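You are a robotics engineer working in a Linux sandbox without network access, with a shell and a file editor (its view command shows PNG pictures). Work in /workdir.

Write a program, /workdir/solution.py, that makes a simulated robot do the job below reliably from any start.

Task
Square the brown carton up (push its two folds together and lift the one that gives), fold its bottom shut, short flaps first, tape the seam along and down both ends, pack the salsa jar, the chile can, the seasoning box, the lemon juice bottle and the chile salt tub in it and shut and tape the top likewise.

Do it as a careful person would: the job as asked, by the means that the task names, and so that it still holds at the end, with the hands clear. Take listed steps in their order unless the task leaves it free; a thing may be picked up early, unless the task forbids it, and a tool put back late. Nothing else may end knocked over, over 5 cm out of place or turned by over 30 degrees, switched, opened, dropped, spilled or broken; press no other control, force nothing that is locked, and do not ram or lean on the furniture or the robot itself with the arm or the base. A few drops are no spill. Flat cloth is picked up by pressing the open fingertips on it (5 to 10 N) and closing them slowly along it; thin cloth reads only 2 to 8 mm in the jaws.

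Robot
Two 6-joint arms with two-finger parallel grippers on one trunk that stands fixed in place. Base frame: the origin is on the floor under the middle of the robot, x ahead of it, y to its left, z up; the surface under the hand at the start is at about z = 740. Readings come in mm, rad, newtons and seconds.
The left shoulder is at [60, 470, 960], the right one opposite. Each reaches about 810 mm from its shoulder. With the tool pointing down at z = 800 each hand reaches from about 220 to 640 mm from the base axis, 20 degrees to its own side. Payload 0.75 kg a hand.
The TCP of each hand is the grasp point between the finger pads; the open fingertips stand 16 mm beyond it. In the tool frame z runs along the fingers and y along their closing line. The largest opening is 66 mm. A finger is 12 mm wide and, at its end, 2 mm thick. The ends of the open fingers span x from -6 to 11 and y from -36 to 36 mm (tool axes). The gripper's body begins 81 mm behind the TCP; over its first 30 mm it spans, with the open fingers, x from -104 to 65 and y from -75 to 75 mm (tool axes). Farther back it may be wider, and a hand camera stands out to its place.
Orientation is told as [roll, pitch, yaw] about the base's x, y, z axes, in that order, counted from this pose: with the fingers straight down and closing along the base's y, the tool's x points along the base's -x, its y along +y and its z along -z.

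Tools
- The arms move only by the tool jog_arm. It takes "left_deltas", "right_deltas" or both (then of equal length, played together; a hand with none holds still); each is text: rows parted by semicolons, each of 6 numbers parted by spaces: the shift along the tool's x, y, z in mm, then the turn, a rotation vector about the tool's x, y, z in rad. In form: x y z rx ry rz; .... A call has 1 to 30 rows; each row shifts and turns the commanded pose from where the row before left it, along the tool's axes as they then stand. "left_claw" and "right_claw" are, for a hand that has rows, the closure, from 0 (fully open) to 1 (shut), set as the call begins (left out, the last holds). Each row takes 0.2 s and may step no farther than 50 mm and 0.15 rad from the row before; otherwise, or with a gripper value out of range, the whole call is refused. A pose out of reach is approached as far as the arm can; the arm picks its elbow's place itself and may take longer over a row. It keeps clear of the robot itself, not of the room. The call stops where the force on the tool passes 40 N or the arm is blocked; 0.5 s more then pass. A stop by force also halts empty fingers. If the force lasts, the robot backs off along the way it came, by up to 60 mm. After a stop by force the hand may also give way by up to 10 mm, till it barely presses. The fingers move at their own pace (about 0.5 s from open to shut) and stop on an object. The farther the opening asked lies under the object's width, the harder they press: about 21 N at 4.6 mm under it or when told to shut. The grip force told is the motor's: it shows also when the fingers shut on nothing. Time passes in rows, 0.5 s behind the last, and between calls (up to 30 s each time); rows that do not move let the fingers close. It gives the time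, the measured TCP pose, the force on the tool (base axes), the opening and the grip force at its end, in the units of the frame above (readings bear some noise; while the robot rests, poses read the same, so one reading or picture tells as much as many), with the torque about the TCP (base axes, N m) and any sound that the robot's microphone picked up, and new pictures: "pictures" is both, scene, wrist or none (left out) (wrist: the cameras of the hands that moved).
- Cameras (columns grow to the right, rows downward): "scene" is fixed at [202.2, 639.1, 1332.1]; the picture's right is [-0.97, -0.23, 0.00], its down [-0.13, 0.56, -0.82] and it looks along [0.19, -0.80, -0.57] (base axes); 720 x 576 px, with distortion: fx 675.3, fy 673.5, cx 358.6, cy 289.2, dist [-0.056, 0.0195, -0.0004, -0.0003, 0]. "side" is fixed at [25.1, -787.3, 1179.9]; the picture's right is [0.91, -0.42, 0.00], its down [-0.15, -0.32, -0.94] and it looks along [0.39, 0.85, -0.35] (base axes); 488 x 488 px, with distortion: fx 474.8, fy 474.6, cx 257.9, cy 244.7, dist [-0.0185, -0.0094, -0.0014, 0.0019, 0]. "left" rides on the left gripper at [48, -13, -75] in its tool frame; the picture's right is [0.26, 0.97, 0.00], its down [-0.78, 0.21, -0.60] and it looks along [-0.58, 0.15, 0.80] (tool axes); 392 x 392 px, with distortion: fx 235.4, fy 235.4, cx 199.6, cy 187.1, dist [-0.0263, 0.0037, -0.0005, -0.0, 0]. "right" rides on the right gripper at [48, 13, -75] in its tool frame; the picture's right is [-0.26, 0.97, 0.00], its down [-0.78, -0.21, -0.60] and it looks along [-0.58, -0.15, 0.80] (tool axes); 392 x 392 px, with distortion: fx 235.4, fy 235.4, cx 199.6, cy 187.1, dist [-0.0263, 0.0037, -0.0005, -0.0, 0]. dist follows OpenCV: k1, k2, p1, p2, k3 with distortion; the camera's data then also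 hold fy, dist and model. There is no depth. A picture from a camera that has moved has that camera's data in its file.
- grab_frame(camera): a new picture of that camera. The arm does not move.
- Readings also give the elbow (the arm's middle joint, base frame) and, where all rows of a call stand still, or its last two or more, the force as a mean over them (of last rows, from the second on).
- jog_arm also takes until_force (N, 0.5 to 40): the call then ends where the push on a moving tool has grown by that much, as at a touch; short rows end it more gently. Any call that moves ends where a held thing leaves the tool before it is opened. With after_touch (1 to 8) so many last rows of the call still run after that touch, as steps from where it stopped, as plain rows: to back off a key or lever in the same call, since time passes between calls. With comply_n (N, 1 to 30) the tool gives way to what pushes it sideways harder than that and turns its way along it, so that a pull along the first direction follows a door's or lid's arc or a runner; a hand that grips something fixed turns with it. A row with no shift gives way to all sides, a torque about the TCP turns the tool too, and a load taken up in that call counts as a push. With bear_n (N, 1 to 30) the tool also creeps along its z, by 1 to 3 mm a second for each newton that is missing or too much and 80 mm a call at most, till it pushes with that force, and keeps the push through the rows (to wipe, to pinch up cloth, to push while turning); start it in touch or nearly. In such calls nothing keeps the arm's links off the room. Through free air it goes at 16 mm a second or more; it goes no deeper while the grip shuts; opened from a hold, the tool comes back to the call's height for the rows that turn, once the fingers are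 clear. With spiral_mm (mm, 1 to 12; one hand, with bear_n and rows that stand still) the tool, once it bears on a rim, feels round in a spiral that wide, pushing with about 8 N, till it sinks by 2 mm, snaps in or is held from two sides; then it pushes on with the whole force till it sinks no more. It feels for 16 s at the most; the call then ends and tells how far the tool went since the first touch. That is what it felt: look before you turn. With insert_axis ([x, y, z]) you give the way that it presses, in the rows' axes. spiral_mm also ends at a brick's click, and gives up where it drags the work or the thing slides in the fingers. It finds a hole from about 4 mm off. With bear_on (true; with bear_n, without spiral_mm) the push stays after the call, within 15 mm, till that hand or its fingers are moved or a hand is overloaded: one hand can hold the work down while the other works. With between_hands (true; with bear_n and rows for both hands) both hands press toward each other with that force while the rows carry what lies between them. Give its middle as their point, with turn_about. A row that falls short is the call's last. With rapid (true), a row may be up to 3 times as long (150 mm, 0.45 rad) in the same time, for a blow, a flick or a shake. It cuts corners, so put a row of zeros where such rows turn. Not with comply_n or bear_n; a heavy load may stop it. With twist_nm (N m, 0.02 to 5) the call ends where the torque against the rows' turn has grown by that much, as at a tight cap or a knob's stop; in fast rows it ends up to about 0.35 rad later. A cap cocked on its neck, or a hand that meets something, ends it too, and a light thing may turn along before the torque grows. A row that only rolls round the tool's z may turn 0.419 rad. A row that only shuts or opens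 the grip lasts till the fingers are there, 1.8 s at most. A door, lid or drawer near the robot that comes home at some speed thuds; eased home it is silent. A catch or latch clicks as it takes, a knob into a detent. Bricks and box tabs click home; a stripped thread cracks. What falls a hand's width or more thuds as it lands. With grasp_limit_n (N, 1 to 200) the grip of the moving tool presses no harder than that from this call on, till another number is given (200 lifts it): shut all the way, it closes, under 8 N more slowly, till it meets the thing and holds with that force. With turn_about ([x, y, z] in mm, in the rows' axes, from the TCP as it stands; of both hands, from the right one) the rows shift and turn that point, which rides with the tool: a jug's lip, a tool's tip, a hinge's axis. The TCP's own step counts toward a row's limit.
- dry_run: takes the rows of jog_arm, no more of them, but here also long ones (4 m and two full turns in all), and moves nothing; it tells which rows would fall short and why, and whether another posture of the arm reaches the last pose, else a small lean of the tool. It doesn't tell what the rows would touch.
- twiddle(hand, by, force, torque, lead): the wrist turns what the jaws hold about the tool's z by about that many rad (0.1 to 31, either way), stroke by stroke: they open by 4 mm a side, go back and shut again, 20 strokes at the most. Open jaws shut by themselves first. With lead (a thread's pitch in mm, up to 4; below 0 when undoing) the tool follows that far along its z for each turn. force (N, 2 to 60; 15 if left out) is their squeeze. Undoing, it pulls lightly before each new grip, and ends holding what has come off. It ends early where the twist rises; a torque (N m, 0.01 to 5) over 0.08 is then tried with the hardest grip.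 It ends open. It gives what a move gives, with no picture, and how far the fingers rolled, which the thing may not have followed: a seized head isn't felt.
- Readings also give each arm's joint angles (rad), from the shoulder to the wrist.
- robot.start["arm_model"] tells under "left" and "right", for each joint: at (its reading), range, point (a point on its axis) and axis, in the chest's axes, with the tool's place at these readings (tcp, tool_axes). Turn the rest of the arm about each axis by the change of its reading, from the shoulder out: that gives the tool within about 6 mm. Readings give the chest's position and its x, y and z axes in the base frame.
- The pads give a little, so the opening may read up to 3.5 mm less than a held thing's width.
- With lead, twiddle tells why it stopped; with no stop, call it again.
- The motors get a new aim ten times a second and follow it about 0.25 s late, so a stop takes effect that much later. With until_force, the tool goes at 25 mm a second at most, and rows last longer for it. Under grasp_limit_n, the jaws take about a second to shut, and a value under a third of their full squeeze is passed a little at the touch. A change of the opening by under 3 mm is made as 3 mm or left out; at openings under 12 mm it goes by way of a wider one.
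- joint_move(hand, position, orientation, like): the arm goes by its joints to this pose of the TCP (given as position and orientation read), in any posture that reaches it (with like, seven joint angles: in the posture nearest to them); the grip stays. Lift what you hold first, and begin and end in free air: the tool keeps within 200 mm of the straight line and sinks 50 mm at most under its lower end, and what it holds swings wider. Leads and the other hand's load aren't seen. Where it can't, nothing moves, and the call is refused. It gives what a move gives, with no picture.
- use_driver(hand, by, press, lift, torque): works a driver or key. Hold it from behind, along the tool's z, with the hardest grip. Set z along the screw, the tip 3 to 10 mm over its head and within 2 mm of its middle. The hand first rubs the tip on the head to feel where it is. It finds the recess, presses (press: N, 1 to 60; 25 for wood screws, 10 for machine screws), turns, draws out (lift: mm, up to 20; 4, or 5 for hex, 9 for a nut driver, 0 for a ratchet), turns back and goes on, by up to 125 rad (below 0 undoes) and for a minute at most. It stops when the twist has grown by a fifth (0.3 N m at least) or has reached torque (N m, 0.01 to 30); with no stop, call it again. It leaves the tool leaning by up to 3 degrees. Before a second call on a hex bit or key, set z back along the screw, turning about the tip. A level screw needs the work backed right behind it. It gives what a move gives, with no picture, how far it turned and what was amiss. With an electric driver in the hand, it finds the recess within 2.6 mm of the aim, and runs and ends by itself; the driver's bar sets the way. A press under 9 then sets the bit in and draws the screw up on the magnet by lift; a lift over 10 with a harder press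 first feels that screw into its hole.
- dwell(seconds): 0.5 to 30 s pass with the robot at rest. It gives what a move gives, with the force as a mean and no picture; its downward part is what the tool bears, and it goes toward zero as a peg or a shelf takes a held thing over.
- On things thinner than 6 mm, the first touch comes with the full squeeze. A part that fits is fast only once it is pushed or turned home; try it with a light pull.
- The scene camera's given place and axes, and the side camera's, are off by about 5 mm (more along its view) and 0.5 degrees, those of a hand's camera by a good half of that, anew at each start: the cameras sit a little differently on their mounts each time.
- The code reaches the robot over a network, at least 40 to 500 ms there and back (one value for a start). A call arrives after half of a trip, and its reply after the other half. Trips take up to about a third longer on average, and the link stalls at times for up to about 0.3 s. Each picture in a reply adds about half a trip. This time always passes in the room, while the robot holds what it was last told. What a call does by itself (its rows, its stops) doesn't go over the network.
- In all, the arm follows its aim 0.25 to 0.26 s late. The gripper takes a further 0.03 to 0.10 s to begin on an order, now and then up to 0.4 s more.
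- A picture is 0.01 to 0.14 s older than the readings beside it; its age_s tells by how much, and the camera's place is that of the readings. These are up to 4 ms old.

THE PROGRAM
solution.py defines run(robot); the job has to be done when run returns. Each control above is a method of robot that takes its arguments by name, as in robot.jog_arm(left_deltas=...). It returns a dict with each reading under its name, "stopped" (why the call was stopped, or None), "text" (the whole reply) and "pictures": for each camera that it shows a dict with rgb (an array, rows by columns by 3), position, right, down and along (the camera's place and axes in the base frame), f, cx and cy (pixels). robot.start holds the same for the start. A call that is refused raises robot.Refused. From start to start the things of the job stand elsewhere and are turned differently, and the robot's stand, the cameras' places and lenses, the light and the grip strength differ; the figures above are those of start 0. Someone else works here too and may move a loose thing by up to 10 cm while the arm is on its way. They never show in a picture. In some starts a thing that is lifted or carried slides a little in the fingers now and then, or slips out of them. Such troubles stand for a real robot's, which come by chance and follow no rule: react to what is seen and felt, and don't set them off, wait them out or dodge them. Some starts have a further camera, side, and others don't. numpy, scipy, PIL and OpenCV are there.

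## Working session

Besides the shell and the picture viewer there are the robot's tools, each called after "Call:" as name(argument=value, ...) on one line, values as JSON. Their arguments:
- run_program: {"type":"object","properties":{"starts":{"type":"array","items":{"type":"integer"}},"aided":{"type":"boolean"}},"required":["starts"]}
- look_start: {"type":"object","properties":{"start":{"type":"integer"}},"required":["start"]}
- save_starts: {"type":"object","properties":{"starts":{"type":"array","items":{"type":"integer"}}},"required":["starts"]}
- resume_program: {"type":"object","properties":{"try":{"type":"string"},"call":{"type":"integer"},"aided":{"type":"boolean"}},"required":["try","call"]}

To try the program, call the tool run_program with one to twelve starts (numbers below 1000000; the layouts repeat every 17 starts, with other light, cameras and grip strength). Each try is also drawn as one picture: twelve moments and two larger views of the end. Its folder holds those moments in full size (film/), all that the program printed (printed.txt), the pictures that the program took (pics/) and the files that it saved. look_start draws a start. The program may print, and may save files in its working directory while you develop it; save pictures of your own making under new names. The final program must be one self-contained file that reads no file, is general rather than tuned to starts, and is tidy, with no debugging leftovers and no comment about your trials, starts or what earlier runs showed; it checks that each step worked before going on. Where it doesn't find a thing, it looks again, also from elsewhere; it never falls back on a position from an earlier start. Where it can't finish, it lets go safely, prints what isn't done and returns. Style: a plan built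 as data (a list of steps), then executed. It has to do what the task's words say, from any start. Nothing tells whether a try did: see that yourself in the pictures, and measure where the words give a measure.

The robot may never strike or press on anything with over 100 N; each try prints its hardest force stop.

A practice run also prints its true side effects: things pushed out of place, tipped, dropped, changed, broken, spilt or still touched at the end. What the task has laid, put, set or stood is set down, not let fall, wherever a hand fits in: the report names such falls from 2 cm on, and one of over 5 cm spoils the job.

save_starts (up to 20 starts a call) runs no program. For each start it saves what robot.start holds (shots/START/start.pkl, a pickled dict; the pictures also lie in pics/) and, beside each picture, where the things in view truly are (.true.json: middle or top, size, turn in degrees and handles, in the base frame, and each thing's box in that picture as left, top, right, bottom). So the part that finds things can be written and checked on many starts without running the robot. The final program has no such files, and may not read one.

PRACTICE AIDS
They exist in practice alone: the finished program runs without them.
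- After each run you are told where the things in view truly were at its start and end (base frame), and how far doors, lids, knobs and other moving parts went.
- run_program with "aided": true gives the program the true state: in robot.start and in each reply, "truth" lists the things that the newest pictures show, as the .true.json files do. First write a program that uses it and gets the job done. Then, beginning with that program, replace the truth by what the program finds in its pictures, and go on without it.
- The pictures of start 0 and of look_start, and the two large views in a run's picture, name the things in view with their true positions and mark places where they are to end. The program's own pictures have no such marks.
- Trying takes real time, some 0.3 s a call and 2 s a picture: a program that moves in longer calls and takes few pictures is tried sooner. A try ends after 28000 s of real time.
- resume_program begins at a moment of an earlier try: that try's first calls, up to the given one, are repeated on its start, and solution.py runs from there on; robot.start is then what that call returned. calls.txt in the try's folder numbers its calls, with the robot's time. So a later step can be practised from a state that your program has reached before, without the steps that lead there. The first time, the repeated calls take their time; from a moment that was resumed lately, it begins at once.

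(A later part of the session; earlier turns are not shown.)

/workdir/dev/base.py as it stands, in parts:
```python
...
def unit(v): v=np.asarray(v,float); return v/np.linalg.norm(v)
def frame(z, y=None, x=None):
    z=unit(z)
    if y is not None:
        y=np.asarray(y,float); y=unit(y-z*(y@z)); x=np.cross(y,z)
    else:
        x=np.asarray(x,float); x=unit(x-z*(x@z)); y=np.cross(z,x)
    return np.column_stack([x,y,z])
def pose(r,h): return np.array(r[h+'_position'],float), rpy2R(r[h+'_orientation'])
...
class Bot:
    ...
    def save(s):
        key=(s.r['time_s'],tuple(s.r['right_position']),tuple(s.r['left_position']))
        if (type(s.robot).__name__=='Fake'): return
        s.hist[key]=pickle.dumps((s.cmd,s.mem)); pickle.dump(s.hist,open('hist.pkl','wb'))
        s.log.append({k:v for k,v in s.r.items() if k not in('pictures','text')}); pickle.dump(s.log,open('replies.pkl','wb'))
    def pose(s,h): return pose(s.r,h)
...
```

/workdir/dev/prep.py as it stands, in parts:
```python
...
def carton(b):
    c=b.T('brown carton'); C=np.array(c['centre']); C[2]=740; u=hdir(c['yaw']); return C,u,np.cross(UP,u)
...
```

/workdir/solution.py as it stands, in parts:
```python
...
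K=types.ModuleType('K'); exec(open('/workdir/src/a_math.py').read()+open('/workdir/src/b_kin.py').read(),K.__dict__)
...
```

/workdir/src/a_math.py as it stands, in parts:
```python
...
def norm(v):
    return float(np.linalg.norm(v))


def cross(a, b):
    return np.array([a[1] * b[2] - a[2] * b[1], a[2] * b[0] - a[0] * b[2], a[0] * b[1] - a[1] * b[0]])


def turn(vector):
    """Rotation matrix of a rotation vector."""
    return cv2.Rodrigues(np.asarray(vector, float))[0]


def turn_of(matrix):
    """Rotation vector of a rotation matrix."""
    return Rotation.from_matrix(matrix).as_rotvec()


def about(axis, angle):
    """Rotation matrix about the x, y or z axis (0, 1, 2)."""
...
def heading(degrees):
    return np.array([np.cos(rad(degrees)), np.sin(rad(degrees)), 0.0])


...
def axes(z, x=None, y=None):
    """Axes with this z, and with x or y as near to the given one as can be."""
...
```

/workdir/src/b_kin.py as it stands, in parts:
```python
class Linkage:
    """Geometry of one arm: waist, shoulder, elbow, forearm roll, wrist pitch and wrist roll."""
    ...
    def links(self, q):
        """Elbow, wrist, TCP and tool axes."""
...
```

View /tmp/m.png

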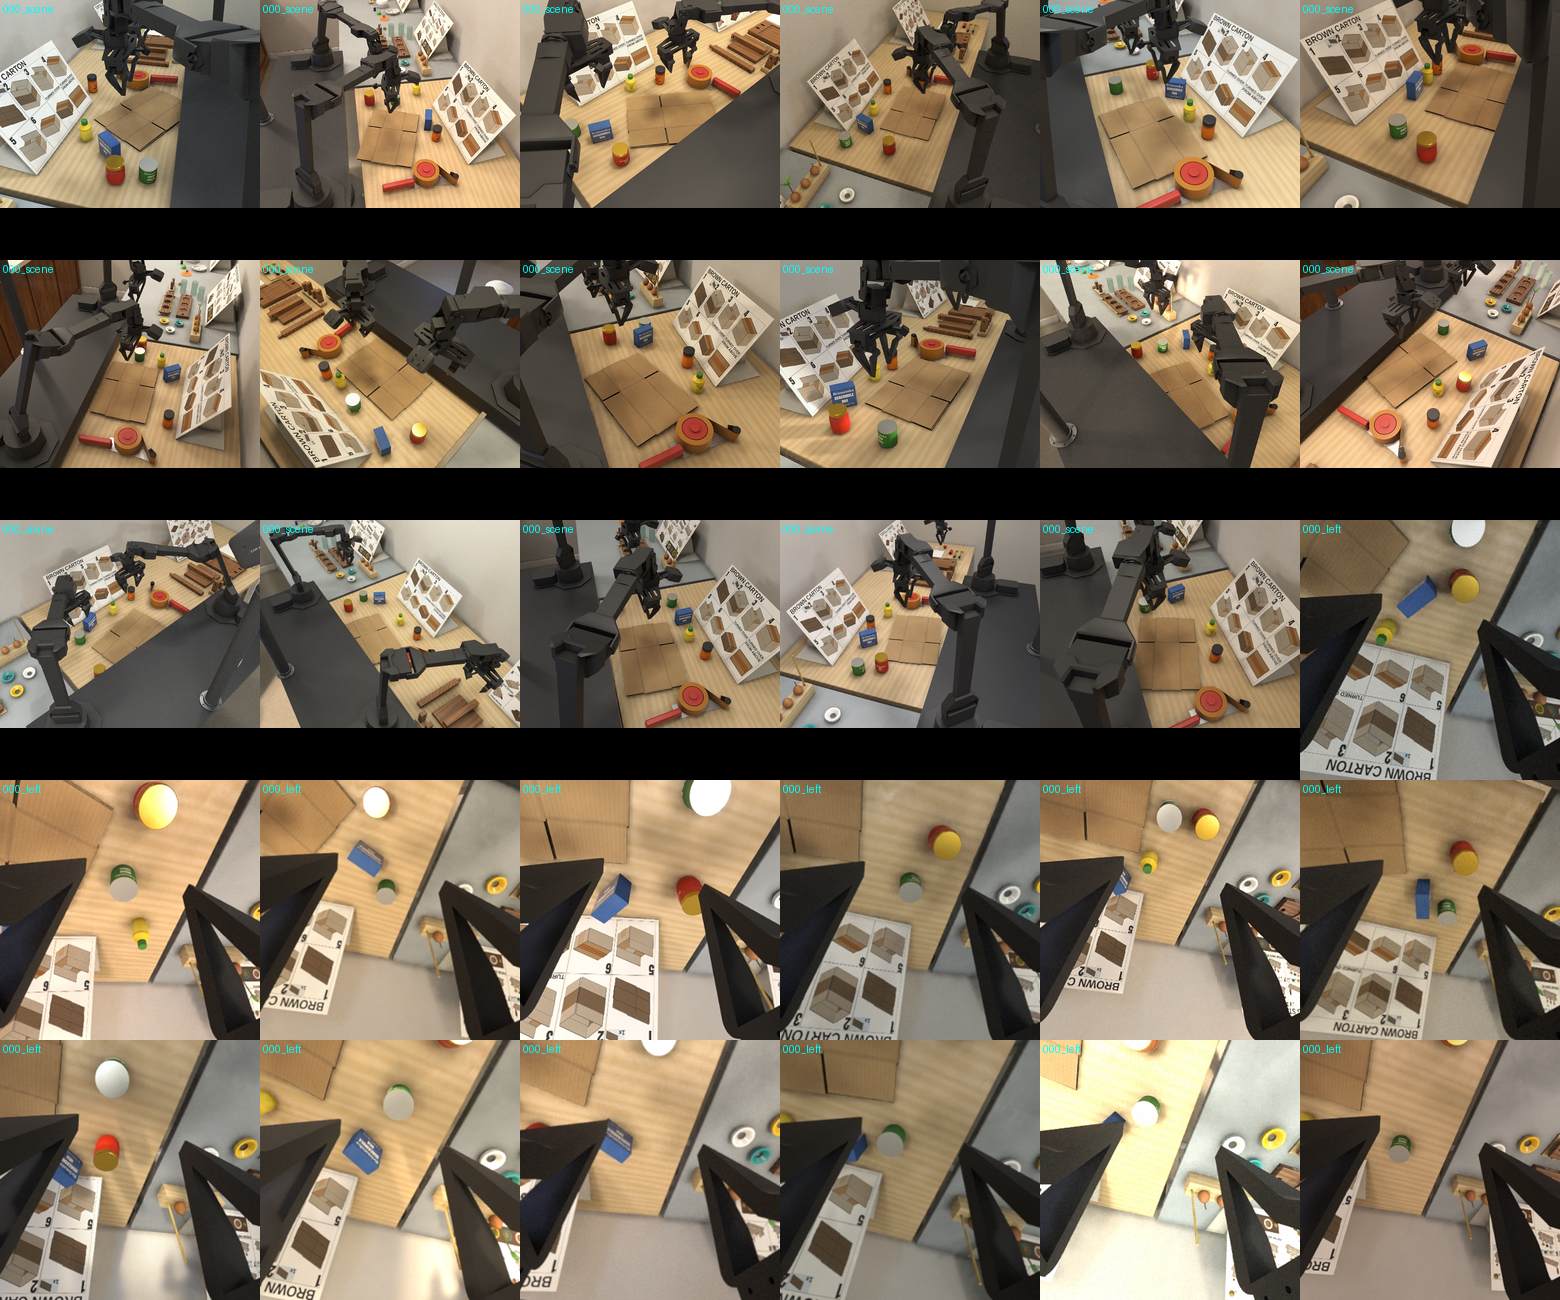

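```bash
cd /workdir && cat > src/c_view.py <<'E'
class Picture:
    """One picture with its camera's lens and its place as told."""

    def __init__(self, camera, data, joints=None, gap=66.0):
        self.camera, self.joints, self.gap = camera, joints, gap
        self.rgb = np.ascontiguousarray(data['rgb'])
        u, _, vt = np.linalg.svd(np.column_stack([data['right'], data['down'], data['along']]))
        self.told = (np.array(data['position'], float), u @ vt)
        self.focal = np.array([data['f'], data.get('fy', data['f'])], float)
        self.middle = np.array([data['cx'], data['cy']], float)
        self.lens = np.array(data.get('dist', np.zeros(5)), float)
        self.size = np.array(self.rgb.shape[1::-1])
        logs = np.log(cv2.GaussianBlur(self.rgb.astype(np.float32), (0, 0), 0.8) + 10)
        r, g, b = logs[..., 0], logs[..., 1], logs[..., 2]
        self.tones = np.dstack([(r + g + b) / 3, r - g, g - b])
        self.blind = np.zeros(self.rgb.shape[:2], np.uint8)

    def project(self, points, pose):
        """Pixels of points, and their depths."""
        local = (points - pose[0]) @ pose[1]
        depth = local[..., 2]
        x, y = local[..., 0] / np.maximum(depth, 1), local[..., 1] / np.maximum(depth, 1)
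        k1, k2, p1, p2, k3 = self.lens
        rr = np.minimum(x * x + y * y, 2.5)
        gain = 1 + rr * (k1 + rr * (k2 + rr * k3))
        bent = np.stack([x * gain + 2 * p1 * x * y + p2 * (rr + 2 * x * x),
                         y * gain + p1 * (rr + 2 * y * y) + 2 * p2 * x * y], -1)
        return bent * self.focal + self.middle, depth

    def rays(self, pixels, pose):
        matrix = np.array([[self.focal[0], 0, self.middle[0]], [0, self.focal[1], self.middle[1]], [0, 0, 1]])
        flat = cv2.undistortPoints(np.asarray(pixels, float).reshape(-1, 1, 2), matrix, self.lens).reshape(-1, 2)
        rays = np.c_[flat, np.ones(len(flat))] @ pose[1].T
        return rays / np.linalg.norm(rays, axis=1, keepdims=True)

    def sample(self, image, pixels):
        """Values of an image at pixels (rows by columns by 2)."""
        pixels = np.clip(pixels, -5, 2000).astype(np.float32)
        return cv2.remap(image, pixels[..., 0], pixels[..., 1], cv2.INTER_LINEAR, borderMode=cv2.BORDER_REPLICATE)

    def shows(self, pixels, depth, border=3):
        """Which pixels lie in the picture and not behind the fingers."""
        inside = (depth > 60) & ((pixels >= border) & (pixels < self.size - border)).all(-1)
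        at = np.clip(pixels, 0, self.size - 1).astype(int)
        return inside & (self.blind[at[..., 1], at[..., 0]] == 0)

    def hide(self, points, pose, margin):
        """Mark what a convex body with these corners covers."""
        pixels, depth = self.project(points, pose)
        pixels = pixels[depth > 8]
        if len(pixels) > 2:
            hull = cv2.convexHull(np.clip(pixels, -3000, 3000).astype(np.int32))
            cv2.fillConvexPoly(self.blind, hull, 1)
            cv2.polylines(self.blind, [hull], True, 1, 2 * margin)


def finger_points(gap, side):
    """Points that span one finger, in the tool's axes."""
    return np.array([(x * min(6 + 0.38 * back, 28), side * (gap / 2 + y), 16 - back)
                     for back in (0, 20, 40, 60, 72, 85) for x in (-1, 1)
                     for y in (0.1 * min(back, 60), 2 + 0.42 * min(back, 60))])
E
cat > src/d_carton.py <<'E'
CARD = 3.7
LONG, SHORT = 210.0, 140.0
WALLS = ('front', 'right', 'back', 'left')
FLAPS = [f'{wall} {end}' for end in ('bottom', 'top') for wall in WALLS]


class Carton:
    """The carton as twelve plates.

    Its own axes: x along the front wall to the right, y toward the top flaps, z from the front wall to the back.
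    Its origin is the middle of the tube. Angles are in degrees: 'walls' is 90 when squared, a flap 90 when shut.
    """

    def __init__(self, middle, frame, angles):
        self.middle, self.frame, self.angles = np.array(middle, float), frame, dict(angles)

    def changed(self, middle=None, frame=None, **angles):
        return Carton(self.middle if middle is None else middle, self.frame if frame is None else frame,
                      {**self.angles, **{name.replace('_', ' '): value for name, value in angles.items()}})

    def plates(self):
        """Middles, axes (along the hinge, away from it, outward) and half sizes of walls and flaps."""
        x, y, z = self.frame.T
        slant = mix(x, z, self.angles['walls'])
        middles, frames, halves = [], [], []
        for along, length, offset in ((x, LONG, -slant * SHORT / 2), (slant, SHORT, x * LONG / 2),
                                      (-x, LONG, slant * SHORT / 2), (-slant, SHORT, -x * LONG / 2)):
            out = -cross(along, y)
            middles.append(self.middle + offset + out * CARD / 2)
            frames.append(np.column_stack([along, y, out]))
            halves.append((length / 2, 53.0 if length == LONG else 49.0, CARD / 2))
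        for k, name in enumerate(FLAPS):
            along, _, out = frames[k % 4].T
            way = y if k >= 4 else -y
            angle = self.angles.get(name, 0.0)
            away = mix(way, -out, angle)
            middles.append(middles[k % 4] + way * halves[k % 4][1] + away * 35.5)
            frames.append(np.column_stack([along, away, mix(out, way, angle)]))
            halves.append((halves[k % 4][0] - 3.0, 35.0, CARD / 2))
        return np.array(middles), np.array(frames), np.array(halves)


def hidden(points, eye, plates, shrink=0.4):
    """Which points lie behind a plate, seen from the eye."""
    middles, frames, halves = plates
    start = np.einsum('pij,pni->pnj', frames, points[None] - middles[:, None])
    ray = np.einsum('pij,pi->pj', frames, eye - middles)[:, None] - start
    ray[np.abs(ray) < 1e-9] = 1e-9
    half = (halves - shrink)[:, None]
    a, b = (-half - start) / ray, (half - start) / ray
    enter, leave = np.minimum(a, b).max(-1), np.maximum(a, b).min(-1)
    return ((enter < leave) & (leave > 0) & (enter < 1)).any(0)


class Outline:
    """Points on the edges of the carton that one picture shows."""

    def __init__(self, picture, pose, plates, spacing=9.0):
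        middles, frames, halves = plates
        index, local, along, inward, hinge = [], [], [], [], []
        for k, half in enumerate(halves):
            eye = (pose[0] - middles[k]) @ frames[k]
            face = np.sign(eye[2])
            for axis, sign in itertools.product((0, 1), (-1, 1)):
                joined = k < 4 or (axis == 1 and sign < 0)
                if k < 4 and axis == 1:
                    continue
                count = max(3, int(2 * half[1 - axis] / spacing))
                points = np.zeros((count, 3))
                points[:, axis] = sign * half[axis]
                points[:, 1 - axis] = np.linspace(-1, 1, count) * (half[1 - axis] - 4)
                rim_shows = sign * eye[axis] > half[axis]
                points[:, 2] = half[2] * (-face if rim_shows and not joined else face)
                index += [k] * count
                local.append(points)
                along += [np.eye(3)[1 - axis]] * count
                inward += [-sign * np.eye(3)[axis]] * count
                hinge += [joined] * count
        self.index, self.local, self.hinge = np.array(index), np.vstack(local), np.array(hinge)
        points = self.points(plates)
        pixels, depth = picture.project(points, pose)
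        tangent, inner = (picture.project(points + np.einsum('nij,nj->ni', frames[self.index], np.array(way)), pose)[0]
                          - pixels for way in (along, inward))
        length = np.linalg.norm(tangent, axis=1)
        keep = picture.shows(pixels, depth) & (length > 0.25 * picture.focal[0] / np.maximum(depth, 1))
        keep[keep] = ~hidden(points[keep], pose[0], plates)
        self.index, self.local, self.hinge = self.index[keep], self.local[keep], self.hinge[keep]
        self.pixels, self.tangent = pixels[keep], tangent[keep] / length[keep, None]
        self.normal = self.tangent[:, ::-1] * [1, -1]
        self.normal *= np.where((self.normal * inner[keep]).sum(1) > 0, -1, 1)[:, None]
        self.picture = picture

    def points(self, plates):
        return plates[0][self.index] + np.einsum('nij,nj->ni', plates[1][self.index], self.local)

    def response(self, reach):
        """How much the picture looks like an edge of card at each whole pixel across each point (0 to 1)."""
        picture = self.picture
        steps = np.arange(-reach - 3, reach + 4)
        grid = self.pixels[:, None] + steps[None, :, None] * self.normal[:, None]
        tones = sum(picture.sample(picture.tones, grid + shift * self.tangent[:, None]) for shift in (-3, -1, 1, 3)) / 4
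        jump = (tones[:, 4:-2] - tones[:, 2:-4]) * [1.0, 2.5, 1.0]
        edge = np.linalg.norm(jump, axis=-1)
        light = tones[..., 0]
        crease = np.maximum(np.minimum(light[:, :-6], light[:, 6:]) - light[:, 3:-3], 0)
        strength = np.where(self.hinge[:, None], np.maximum(edge, 2.5 * crease), edge)
        card = (tones[:, :-6, 1] + tones[:, :-6, 2] > 0.15) | (tones[:, :-6, 0] > 5.3)
        seen = picture.shows(grid[:, 3:-3], np.full(strength.shape, 100.0))
        return strength ** 2 / (strength ** 2 + 0.07 ** 2) * card * seen, strength

    def match(self, sigma):
        """Where the edges are found (pixels along the normals) and how sure that is."""
        reach = int(np.ceil(2.5 * sigma)) + 1
        score, strength = self.response(reach)
        offsets = np.arange(-reach, reach + 1)
        peak = np.zeros(score.shape, bool)
        peak[:, 1:-1] = (strength[:, 1:-1] >= strength[:, :-2]) & (strength[:, 1:-1] > strength[:, 2:])
        score = score * peak
        best = np.clip((score * np.exp(-0.5 * (offsets / (1.5 * sigma)) ** 2)).argmax(1), 1, 2 * reach - 1)
        rows = np.arange(len(best))
        a, b, c = (strength[rows, best + k] for k in (-1, 0, 1))
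        return offsets[best] + np.clip(0.5 * (a - c) / np.minimum(a - 2 * b + c, -1e-6), -0.5, 0.5), score[rows, best]
E
cat > dev/lab.py <<'E'
"""loads src/*.py into one namespace, with a CPU watchdog"""
import resource,glob,pickle,sys,os,time,json
resource.setrlimit(resource.RLIMIT_CPU,(1500,1500))
for _f in sorted(glob.glob('/workdir/src/*.py')): exec(compile(open(_f).read(),_f,'exec'))
from PIL import Image
np.set_printoptions(precision=1,suppress=True,linewidth=200)
def flat_carton(C,yaw):
    u=heading(yaw); F=np.column_stack([u,cross(UP,u),UP]); a=2.0
    return Carton(np.r_[C[:2],740+CARD]+mix(u,UP,a)*70,F,{'walls':a})
def draw(pic,pose,carton,z=2,col=(0,255,255),im=None):
    if im is None:
        im=pic.rgb.copy(); im[pic.blind>0]//=2; im=cv2.resize(im,None,fx=z,fy=z,interpolation=cv2.INTER_CUBIC)
    o=Outline(pic,pose,carton.plates())
    for p in o.pixels: cv2.circle(im,tuple(((p+.5)*z-.5).round().astype(int)),1,col,-1)
    return im
def sheet(ims,cols,f='/tmp/m.png',w=None):
    if w: ims=[cv2.resize(i,(w,int(i.shape[0]*w/i.shape[1])),interpolation=cv2.INTER_AREA) for i in ims]
    H=max(i.shape[0] for i in ims); W=max(i.shape[1] for i in ims); M=np.zeros((H*-(-len(ims)//cols),W*cols,3),np.uint8)
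    for k,i in enumerate(ims): M[k//cols*H:k//cols*H+i.shape[0],k%cols*W:k%cols*W+i.shape[1]]=i
    Image.fromarray(M).save(f)
E
cat > /tmp/c1.py <<'E'
exec(open('/workdir/dev/lab.py').read())
s=int(sys.argv[1]); X=pickle.load(open(f'/workdir/runs/068_start{s}/D.pkl','rb')); t=X['truth']['brown carton']
b=np.array(X['truth']['brown carton back wall']['centre'])-t['centre']; car=flat_carton(np.array(t['centre']),np.degrees(np.arctan2(b[1],b[0]))); PL=car.plates(); out=[]; ims=[]
for x in X['D']:
    h=x['h']; K=Linkage(h,X['start']); tool=K.pose(x['read']); pic=Picture(h,x['pic'])
    for sd in(-1,1): pic.hide(tool[0]+finger_points(66,sd)@tool[1].T,pic.told,9)
    best=None
    o=Outline(pic,pic.told,PL); sc,_=o.response(34); sc=cv2.GaussianBlur(sc,(5,1),1.2); r=o.pixels-pic.middle; P=o.points(PL)
    J=np.stack([((pic.project(P,(pic.told[0],pic.told[1]@turn(e*1e-3)))[0]-o.pixels)*o.normal).sum(1)*1e3 for e in np.eye(3)],1)
    G=np.array(list(itertools.product(np.arange(-.1,.101,.007),np.arange(-.1,.101,.007),np.arange(-.09,.091,.015))))
    idx=np.clip((G@J.T).round().astype(int)+34,0,68); S=sc[np.arange(len(P)),idx].mean(1); w=G[S.argmax()]
    z=np.r_[0,0,0,w]; f=lambda z:(pic.told[0]+z[:3],pic.told[1]@turn(z[3:])); pr=np.r_[[15]*3,[.1]*3]
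    for sg in(4,3,2,2,1.5,1.5,1.2,1.2):
        o=Outline(pic,f(z),PL); d,wt=o.match(sg); P=o.points(PL); wt=wt/(1+(d/sg)**2)
        J=np.stack([((pic.project(P,f(z+e*pr*1e-3))[0]-o.pixels)*o.normal).sum(1)*1e3 for e in np.eye(6)],1)
        H=J.T@(J*wt[:,None])/4+np.eye(6); z=z+pr*np.linalg.solve(H,J.T@(wt*d)/4-z/pr)
    c=f(z); W=c[1]@pic.told[1].T; tip=c[0]+W@(tool[0]-pic.told[0])-tool[0]
    print(h[0],np.degrees(x['read']).round(0),len(P),wt.mean().round(2),'rot',np.degrees(tool[1].T@turn_of(W)),'tcp',tip,'sd',np.sqrt(np.diag(np.linalg.inv(H)))[:3]*15)
    out.append(dict(x,pose=c,H=H/np.outer(pr,pr),z=z,q=x['read'],P=pic,fit=wt.mean())); ims.append(draw(pic,c,car,1,im=draw(pic,pic.told,car,1,(255,0,255))))
sheet(ims[::4],4); pickle.dump([{k:v for k,v in o.items() if k not in('P','truth','r')} for o in out],open(f'/tmp/views{s}.pkl','wb'))
E
timeout 300 python3 /tmp/c1.py 7
```

```text
l [ 24.  -4. 125.  63.  55. 115.] 240 0.55 rot [-1.4  2.4 -1.7] tcp [-1.8 -0.9  2.1] sd [4.4 1.9 1.8]
l [ 20.   4. 124.  58.  53. 119.] 228 0.61 rot [-1.6  2.4 -2.1] tcp [-0.9 -1.3  2.5] sd [2.7 1.2 1.8]
l [ 28.   9. 116.  58.  55. 125.] 188 0.53 rot [-1.7  2.3 -1.8] tcp [-2.3 -0.3  3.2] sd [3.3 1.9 1.8]
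l [ 43.  21.  60.  12.  92. -68.] 187 0.6 rot [ 1.5 -2.8 -1.1] tcp [-2.9  0.1 -0.3] sd [6.8 3.2 3.4]
l [ 42.  28.  52.   9.  96. -74.] 210 0.62 rot [ 1.4 -3.1 -0.9] tcp [-2.7  0.6 -2. ] sd [5.3 2.8 3.3]
l [ 48.  32.  57.   7.  96. -76.] 195 0.56 rot [ 0.8 -2.6 -1.1] tcp [-6.3  0.1 -1. ] sd [5.  2.4 2.2]
l [  73.   27.   94.  -52.   29. -149.] 172 0.58 rot [-0.1 -2.3 -3.4] tcp [12.2 10.4 -8.5] sd [1.9 1.3 0.6]
l [  70.   23.   98.  -45.   24. -148.] 181 0.59 rot [ 0.2 -2.  -3.3] tcp [10.9  8.9 -8.4] sd [2.2 1.4 0.5]
l [  74.   15.  104.  -43.   20. -150.] 213 0.67 rot [ 0.3 -1.9 -3.5] tcp [11.2  8.1 -8.1] sd [2.7 1.7 0.8]
l [ 42.  10.  93.  -9.  73. -36.] 141 0.62 rot [ 2.1 -1.5 -2.5] tcp [-3.8 -1.2 -8.5] sd [8.2 2.4 2.7]
l [ 48.  10.  94.  -6.  73. -29.] 197 0.6 rot [ 3.4 -1.1 -2.1] tcp [ 2.2 -0.5 -7. ] sd [4.3 1.8 1.5]
l [ 43.  10.  94.  -9.  79. -29.] 186 0.62 rot [ 3.8 -1.2 -1.7] tcp [ 2.8 -0.3 -9.5] sd [5.5 2.2 2.1]
l [ 44. -24. 130.  20.  61.  28.] 247 0.7 rot [ 2.2  1.1 -2.2] tcp [ 2.8 -1.3 -4.3] sd [3.1 1.8 3.1]
l [ 38. -22. 125.  22.  62.  29.] 239 0.7 rot [ 2.   1.2 -2.1] tcp [ 3.  -1.4 -3.2] sd [3.8 1.8 2.8]
l [ 33. -22. 126.  23.  63.  34.] 200 0.67 rot [ 1.8  1.8 -2.2] tcp [ 5.4 -1.6 -2.5] sd [4.6 1.8 2.8]
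l [ 34.  37.  76.  43.  84. 124.] 125 0.63 rot [-2.3  1.8 -1.1] tcp [0.  3.2 3.9] sd [2.9 3.2 3.5]
l [ 40.  30.  69.  43.  77. 120.] 202 0.51 rot [-0.6  1.1 -0.6] tcp [-6.6  1.5  3.3] sd [3.8 3.6 1.6]
l [ 48.  26.  76.  35.  72. 126.] 152 0.45 rot [ 0.7 -2.   2.1] tcp [-13.1  -6.   -3. ] sd [6.6 4.4 2.4]
l [42. 10. 78. 25. 84. 11.] 251 0.62 rot [ 3.3  0.8 -1.1] tcp [ 5.2  2.3 -3.1] sd [5.4 3.2 2.1]
l [47. 15. 71. 23. 88. 10.] 232 0.63 rot [ 3.2  0.7 -1. ] tcp [ 4.5  2.4 -1.6] sd [5.5 3.2 1.8]
l [40. 15. 77. 17. 84. 10.] 199 0.6 rot [ 3.3  1.1 -1.4] tcp [ 6.1  1.1 -3.5] sd [6.2 3.2 2.4]
l [ 46. -14. 132.  36.  25. 123.] 235 0.64 rot [-1.7  0.8 -3.7] tcp [ 5.1  3.6 -7.2] sd [3.8 1.9 1.7]
l [ 51. -17. 131.  29.  28. 123.] 239 0.65 rot [-1.5  1.1 -3.5] tcp [ 4.4  5.5 -7.4] sd [3.7 2.7 2.1]
l [ 58. -11. 127.  21.  23. 117.] 187 0.64 rot [-1.1  0.5 -3.5] tcp [ 5.8  5.8 -6.5] sd [4.3 3.6 1.9]
r [ 52.  20.  74.   3.  77. -65.] 210 0.63 rot [-3.1  4.   1.1] tcp [  3.9 -12.2  -6.3] sd [3.6 2.7 1.7]
r [ 49.  27.  71.  -3.  84. -67.] 254 0.59 rot [-2.8  4.1  1.4] tcp [  2.7 -11.5  -3. ] sd [2.5 2.1 1.9]
r [ 57.  28.  65.   4.  89. -71.] 208 0.6 rot [-3.7  4.   1.5] tcp [  5.3 -12.3  -3.1] sd [3.4 2.9 1.2]
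r [ 86.  -4. 114. -26.  57. 124.] 137 0.37 rot [ 3.8 -6.1  1.4] tcp [3.1 2.  8.2] sd [4.  6.2 5.2]
r [ 78.   3. 108. -22.  49. 127.] 153 0.65 rot [ 2.2 -3.8 -0.1] tcp [ 17.3 -10.4  -3.6] sd [2.9 4.  2.4]
r [ 79.  -3. 104. -16.  44. 122.] 221 0.68 rot [ 2.5 -3.  -0.3] tcp [ 16.5 -11.7  -8.3] sd [4.2 3.3 3.8]
r [51. 29. 76. 35. 83. 50.] 200 0.34 rot [ 4.5 -0.9  1.3] tcp [  8.6 -13.9  -6. ] sd [6.4 3.4 2.2]
r [47. 27. 79. 31. 91. 53.] 129 0.36 rot [6.1 0.  2.7] tcp [16.6 -5.6  1.2] sd [8.4 8.1 2.1]
r [49. 27. 80. 25. 93. 55.] 104 0.39 rot [ 5.4 -1.5  1.9] tcp [13.4 -9.7  4.8] sd [8.3 8.4 2.6]
r [ 45.  27.  54.  20. 106. -43.] 238 0.63 rot [-0.8  5.1  2.5] tcp [ -0.6 -11.   -4.7] sd [5.1 3.4 2.2]
r [ 51.  33.  54.  18. 110. -40.] 214 0.42 rot [1.6 2.2 4. ] tcp [ -3.4 -21.5 -13.8] sd [5.3 3.  2. ]
r [ 55.  27.  54.  15. 108. -35.] 234 0.64 rot [-0.2  5.1  2.5] tcp [  2.7 -13.1  -3.6] sd [5.5 3.6 1.7]
r [ 48.  11. 106.  66.  30. 127.] 187 0.4 rot [ 0.8 -2.  -1.4] tcp [-9.  -1.6 -5.1] sd [5.4 4.1 2. ]
r [ 47.  10. 107.  73.  24. 121.] 178 0.43 rot [ 0.2 -1.1 -4.8] tcp [-31.7  11.1  -8.5] sd [4.9 4.7 3. ]
r [ 39.  10. 115.  73.  27. 117.] 211 0.58 rot [ 4.2 -2.7 -0.8] tcp [ -9.    5.5 -10. ] sd [3.  2.  1.6]
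r [ 42.   6. 113. -13.  40. -85.] 211 0.65 rot [-4.1  1.9 -0.4] tcp [ 4.6 -7.  -7.7] sd [2.1 1.1 2.3]
r [ 48.   6. 106. -11.  39. -86.] 227 0.62 rot [-4.   1.7 -0.6] tcp [ 4.4 -7.2 -9.6] sd [2.5 1.9 2.6]
r [ 47.   8. 109. -19.  44. -91.] 205 0.53 rot [-2.8  6.1  0.5] tcp [-9.9 -8.8  1.1] sd [3.4 1.8 2.3]
r [ 49.  25.  60.  21. 110.  33.] 155 0.65 rot [5.3 2.2 2.8] tcp [ 4.3 -8.7 -2.9] sd [6.1 6.9 2. ]
r [ 55.  32.  59.  26. 109.  40.] 158 0.63 rot [5.4 1.6 2.6] tcp [  6.2 -12.1  -2.5] sd [5.8 6.3 2. ]
r [ 52.  37.  52.  34. 108.  40.] 187 0.65 rot [5.8 2.2 3.1] tcp [ 6.2 -9.1 -4.8] sd [5.3 5.5 1.5]
r [ 51.   8.  89. -12.  51. -96.] 213 0.64 rot [-4.2  1.2  0.1] tcp [  5.1 -10.2 -11.2] sd [4.2 4.  3.1]
r [ 44.   6.  92.  -9.  59. -95.] 227 0.61 rot [-4.3  1.8 -0. ] tcp [ 2.4 -7.9 -8.4] sd [3.8 3.1 3.8]
r [ 47.   6.  89. -15.  53. -95.] 213 0.62 rot [-4.2  1.4  0.2] tcp [  4.3  -9.8 -11.5] sd [4.5 4.  4.1]
```

View /tmp/m.png

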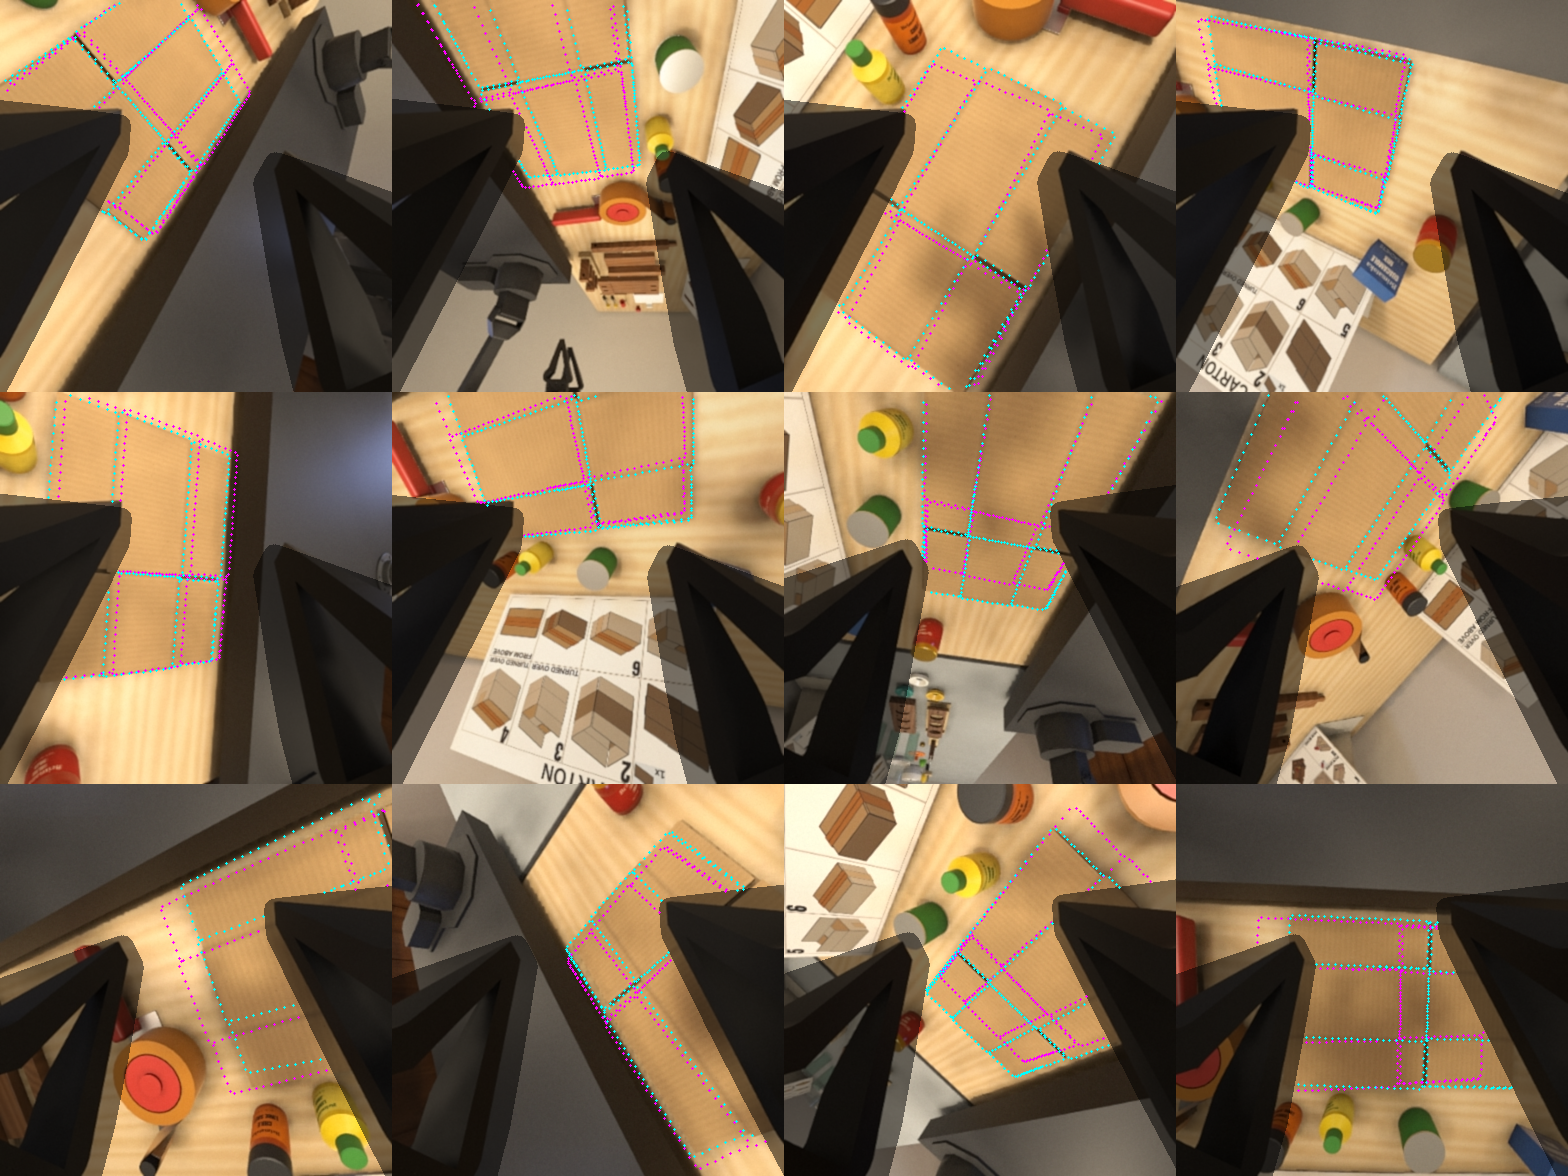

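```bash
cd /workdir; timeout 300 python3 /tmp/c1.py 3 >/dev/null; cat > /tmp/c2.py <<'E'
exec(open('/workdir/dev/lab.py').read())
from scipy.optimize import least_squares
def loads(K,q):
    e,w,p,R=K.links(q); out=heading(np.degrees(K.side*q[0])); pitch=cross(UP,out)
    fore=unit(w-e); wp=about(2,K.side*q[0])@about(1,q[1]+q[2]-np.pi/2)@about(0,K.side*q[3])@[0,1,0]
    hand=(w+R@[-12,0,95],0.9); fa=((e+w)/2,0.8); ua=((K.shoulder+e)/2,0.8)
    T=lambda at,ax,ms:sum(m*cross(c-at,-UP)@ax for c,m in ms)*9.81e-3
    return np.array([0,T(K.shoulder,pitch,[hand,fa,ua]),T(e,pitch,[hand,fa]),T(w,fore*K.side,[hand]),T(w,wp,[hand]),T(w,R[:,2]*K.side,[hand])])
for s in(7,3):
  X=pickle.load(open(f'/workdir/runs/068_start{s}/D.pkl','rb')); V=pickle.load(open(f'/tmp/views{s}.pkl','rb'))
  for h in HANDS:
    K=Linkage(h,X['start']); v=[x for x in V if x['h']==h]; th=np.median([x['fit'] for x in v])*.9; v=[x for x in v if x['fit']>th]
    for x in v:
        x['told']=Picture(h,x['pic']).told; x['tool']=K.pose(x['q']); x['tau']=loads(K,x['q']); x['L']=np.linalg.cholesky(x['H']).T; x['way']=np.clip((x['q']-x['q0'])/.01,-1,1)
    for name,use in(('off',[1,0,0,0]),('+flex',[1,1,0,0]),('+gback',[1,1,1,0]),('+way',[1,1,0,1]),('all',[1,1,1,1])):
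        def res(z,raw=False):
            r=[]
            for x in v:
                q=x['q']+z[:6]+use[1]*z[12:18]*x['tau']+use[2]*z[18:24]*np.tanh(x['tau']/.03)+use[3]*z[24:30]*x['way']; p,R=K.pose(q); p0,R0=x['tool']
                c=p+R@(R0.T@(x['told'][0]-p0)+z[6:9]*1e2); C=R@R0.T@x['told'][1]@turn(z[9:12])
                r.append(x['L']@(np.r_[c-x['told'][0],turn_of(x['told'][1].T@C)]-x['z']))
            return np.array(r) if raw else np.r_[np.concatenate(r),z/np.r_[[.04]*6,[.03]*3,[.006]*3,[.02]*6,[.015]*12]]
        f=least_squares(res,np.zeros(30),loss='soft_l1',f_scale=2); z=f.x; chi=(res(z,1)**2).sum(1)
        print(s,h,len(v),name,'chi med %.1f mean %.1f'%(np.median(chi),chi.mean()),'off',z[:6]*1e3,'cam',z[6:9]*100,z[9:12]*1e3,*[z[12+6*k:18+6*k]*1e3 for k in range(3) if use[k+1]])
E
timeout 500 python3 /tmp/c2.py
```

```text
7 left 20 off chi med 7.4 mean 7.6 off [-20.4   3.7  -9.9  46.2  25.3   4.2] cam [-5.6  0.4  4.1] [-2.6  0.6  0.7]
7 left 20 +flex chi med 6.8 mean 6.6 off [-19.3  -5.5 -13.9  44.5  23.1   5.6] cam [-5.8  0.1  4.9] [-3.1  1.   0.8] [  0.    0.8   2.1  -1.7   2.4 -13.9]
7 left 20 +gback chi med 6.8 mean 6.5 off [-19.3  -6.1 -11.2  44.6  22.8   5.9] cam [-5.6  0.1  5.2] [-3.5  0.9  0.8] [ 0.   0.9  2.  -2.7  4.1  0.9] [-0.  -0.9 -1.6  0.5 -0.3 -1.8]
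7 left 20 +way chi med 6.5 mean 6.3 off [-19.4  -6.2 -14.2  44.9  22.8   5.1] cam [-5.7  0.1  5. ] [-3.4  1.3  0.9] [ -0.    0.8   2.3  -1.4   2.6 -13.9] [-0.2 -0.1 -0.3 -0.  -0.2  0.1]
7 left 20 all chi med 6.5 mean 6.2 off [-19.5  -6.4 -10.6  45.   22.5   5.5] cam [-5.4  0.1  5.3] [-4.   1.2  0.8] [ 0.   0.9  1.9 -2.8  4.1  1.8] [-0.  -0.9 -1.5  0.6 -0.1 -2.1] [-0.2 -0.1 -0.3 -0.1 -0.1 -0.1]
7 right 16 off chi med 11.8 mean 23.7 off [  0.   29.4 -34.7 -49.3  83.5  27.4] cam [-1.4 -0.4  1. ] [-3.6 -0.4  1.3]
7 right 16 +flex chi med 13.1 mean 18.9 off [ -1.6  35.2 -68.2 -48.   84.7  25.9] cam [-1.9  0.   2.2] [-4.2  0.2  1.4] [ -0.   -1.2   9.2   7.5 -19.  -15.7]
7 right 16 +gback chi med 14.0 mean 14.7 off [ -3.9  32.8 -65.2 -46.   86.3  23.8] cam [-3.   0.4  2.2] [-1.7 -0.   0.6] [ -0.   -1.6  10.1  -5.3 -21.4  -6.4] [-0.   4.3 -7.3  4.8 -1.   1.1]
7 right 16 +way chi med 9.2 mean 13.3 off [ -2.1  34.  -74.8 -48.1  83.7  24.7] cam [-2.1  0.4  1.6] [-3.5  0.7  1.1] [  0.   -1.   11.3   8.6 -32.  -16. ] [-0.7 -1.9 -1.2 -0.2 -2.2 -0.8]
7 right 16 all chi med 6.0 mean 8.7 off [ -3.3  36.5 -73.4 -47.6  86.6  23.7] cam [-3.1  0.6  1.6] [-2.4  1.   1.2] [ -0.   -1.9  12.3  -7.7 -38.   -4.3] [-0.   4.7 -7.9  5.2 -0.3  0.4] [-0.4 -2.2 -1.1  0.6 -2.4 -0.9]
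3 left 24 off chi med 9.9 mean 10.4 off [-17.3   2.3 -11.8  33.   38.2   9.6] cam [-1.6 -0.2  2.6] [-6.4  3.5  2.8]
3 left 24 +flex chi med 9.0 mean 10.1 off [-17.4   6.5 -16.2  33.1  38.7   9.3] cam [-1.4 -0.   2.2] [-6.5  3.1  2.5] [ -0.   -0.3   0.7  -1.1  -0.7 -13.6]
3 left 24 +gback chi med 9.5 mean 9.5 off [-17.4   6.2 -15.4  33.4  38.9   8.6] cam [-1.1  0.   2.4] [-7.4  2.7  2. ] [-0.  -0.4  1.  -4.4  0.7 11.4] [ 0.   0.9 -2.1  1.6 -0.3 -2.6]
3 left 24 +way chi med 8.7 mean 9.8 off [-17.4   6.2 -16.3  33.3  38.6   9.2] cam [-1.4 -0.1  2.3] [-6.8  3.   2.5] [  0.   -0.3   0.7  -1.   -0.2 -16.4] [-0.2 -0.   0.   0.2 -0.1  0.6]
3 left 24 all chi med 8.3 mean 9.2 off [-17.3   6.  -15.2  33.1  38.9   8.4] cam [-1.   0.1  2.5] [-7.8  2.4  2. ] [ 0.  -0.4  0.9 -5.7  1.2 13.4] [ 0.   0.8 -2.1  2.3 -0.1 -2.9] [-0.2  0.1  0.  -0.4 -0.2  0.9]
3 right 23 off chi med 6.5 mean 8.3 off [  6.1   5.3  -1.8  -2.3 -24.9 -26.4] cam [-4.   2.5 -1.2] [-3.   6.3  2.2]
3 right 23 +flex chi med 6.9 mean 8.0 off [  6.2   3.8   2.9  -2.5 -25.  -26.4] cam [-4.   2.3 -1.2] [-3.   6.5  2.3] [-0.   0.2 -1.1  0.3  0.3 -8.1]
3 right 23 +gback chi med 7.1 mean 7.4 off [  6.6   3.3   0.3  -2.8 -25.3 -25.8] cam [-4.   2.3 -1.4] [-2.9  6.3  2.3] [ 0.   0.2 -0.4 -4.2 -3.5  4.2] [-0.   0.5  0.   1.2  1.2 -0.7]
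3 right 23 +way chi med 5.6 mean 7.0 off [  6.2   2.6  -0.5  -2.6 -25.  -26.3] cam [-4.2  2.3 -0.7] [-2.7  6.4  2.1] [ 0.   0.1  0.   2.6  0.9 -7.4] [-0.6  0.4  0.1  0.4  0.1 -0.2]
3 right 23 all chi med 4.9 mean 6.3 off [  6.9   3.2  -5.1  -3.3 -25.3 -25.2] cam [-4.1  2.3 -0.9] [-2.4  6.   2.1] [ 0.  -0.1  1.5 -2.5 -5.4  3.8] [-0.   0.5 -0.7  1.3  1.6 -0.9] [-0.6  0.8  0.1 -0.  -0.  -0. ]
```

```bash
cd /workdir; for d in 068_start7 068_start3 065_start7 060_start7 055_start7; do stat -c '%y %n' runs/$d/solution.py runs/$d/film.png | cut -c12-19,36-; done; cat runs/040_start7/solution.py runs/043_start7/solution.py; cat dev/exp_shorts.py
```

```text
22:27:39 runs/068_start7/solution.py
00:00:00 runs/068_start7/film.png
22:27:42 runs/068_start3/solution.py
00:00:00 runs/068_start3/film.png
14:07:23 runs/065_start7/solution.py
00:00:00 runs/065_start7/film.png
12:10:22 runs/060_start7/solution.py
00:00:00 runs/060_start7/film.png
11:45:25 runs/055_start7/solution.py
00:00:00 runs/055_start7/film.png
import sys; sys.path.insert(0,'/workdir/dev')
from prep import *
def run(robot):
    b=Dev(robot)
    st=lambda n,s=False: status(b,n,s)
    st('s'); C,u,v=carton(b)
    oR=(0,-34,16)
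    def RR(lean): return frame(-u*np.sin(rad(lean))-UP*np.cos(rad(lean)),x=-v)
    CR=C+105*u+35*v
    def tip(): p,R=b.pose('right'); d=p+R@oR-CR; print('   tip',np.array([d@u,d@v,d[2]]).round(1))
    b.to('right',*tipat(CR+155*u+30*UP,RR(25),oR))
    b.to('right',*tipat(CR+155*u-3*UP,RR(25),oR),step=10); tip()
    b.to('right',*tipat(CR+126*u+2*UP,RR(25),oR),step=4); st('a1'); tip()
    def arc(a,r=120): return tipat(CR+4*UP+r*(u*np.cos(rad(a))+UP*np.sin(rad(a))),RR(25),oR)
    for k,a in enumerate([8,15,24,34,44]):
        b.to('right',*arc(a),step=5); st(f'b{k}',True); tip()
    for k,a in enumerate([30,12]):
        b.to('right',*arc(a,136),step=8); st(f'c{k}',True); tip()
    b.by('left',25*v+40*UP); st('d',True)
import sys; sys.path.insert(0,'/workdir/dev')
from prep import *
def run(robot):
    b=Dev(robot)
    st=lambda n,s=False: status(b,n,s)
    st('s'); C,u,v=carton(b)
    oR=(0,-34,16)
    def RR(lean): return frame(-u*np.sin(rad(lean))-UP*np.cos(rad(lean)),x=-v)
    CR=C+105*u
    def tip(): p,R=b.pose('right'); d=p+R@oR-CR; print('   tip',np.array([d@u,d@v,d[2]]).round(1))
    def arc(a,r=120): return tipat(CR+4*UP+r*(u*np.cos(rad(a))+UP*np.sin(rad(a))),RR(25),oR)
    LF=C-105*u
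    RL=frame(u*np.sin(rad(42))-UP*np.cos(rad(42)),x=-u)
    b.by('left',(0,0,90)); b.by('right',30*u)
    b.fly({'left':tipat(LF-18*u+100*UP,RL),'right':tipat(CR+165*u+40*UP,RR(25),oR)},{'left':0})
    b.go({'left':tipat(LF-18*u-4*UP,RL),'right':tipat(CR+160*u+10*UP,RR(25),oR)},step=15)
    CR=CR-12*u
    b.to('right',*tipat(CR+128*u+12*UP,RR(25),oR),step=5); st('c',True); tip()
    for k,a in enumerate([20,32,45,60,75,90,105]):
        b.to('right',*arc(a),step=8); st(f'd{k}',True); tip()
    b.by('left',-60*u+30*UP,step=15); b.by('left',-60*u+160*UP); st('e',True)
    for k,(a,r) in enumerate([(120,112),(135,104),(150,96),(165,90),(182,88),(150,85),(120,82),(95,82)]):
        b.to('right',*arc(a,r),step=8); st(f'f{k}',True); tip()
    b.by('right',50*u+20*UP,step=10); st('g',True)
import sys; sys.path.insert(0,'/workdir/dev')
from prep import *
def run(robot):
    b=Dev(robot)
    st=lambda n,s=False: brief(b,n,s)
    st('s'); M,u,v=standing(b)
    def at(i,z,lean,gap=66):
        o={}
        for h,s in S.items():
            R=frame(-s*u*np.sin(rad(lean))-UP*np.cos(rad(lean)),x=-v)
            sy=np.sign(R[:,1]@(-s*u))
            o[h]=tipat(M+s*u*(105-i)+z*UP,R,(0,sy*(gap/2+1),16))
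        return o
    b.by('right',(0,0,40))
    b.fly(at(-25,1040,35),{'left':0,'right':0}); b.go(at(-25,972,35),step=15); st('a',True)
    for k,(i,z,l) in enumerate([(5,968,35),(25,962,32),(42,945,28),(48,917,25),(46,897,25),(42,882,25)]):
        b.go(at(i,z,l),step=8); st(f'f{k}',k>2)
    for g in(54,42,30,18):
        b.go(at(42-(66-g)*0.9,882-(66-g)*0.2,25,g),{h:1-g/66 for h in S},step=3); st(f'g{g}',g==18)
    b.go(at(42,882,25),{h:0 for h in S},step=6); b.go(at(46,917,25),step=8); st('r0'); b.go(at(46,1000,25),step=10); st('r1',True)
```

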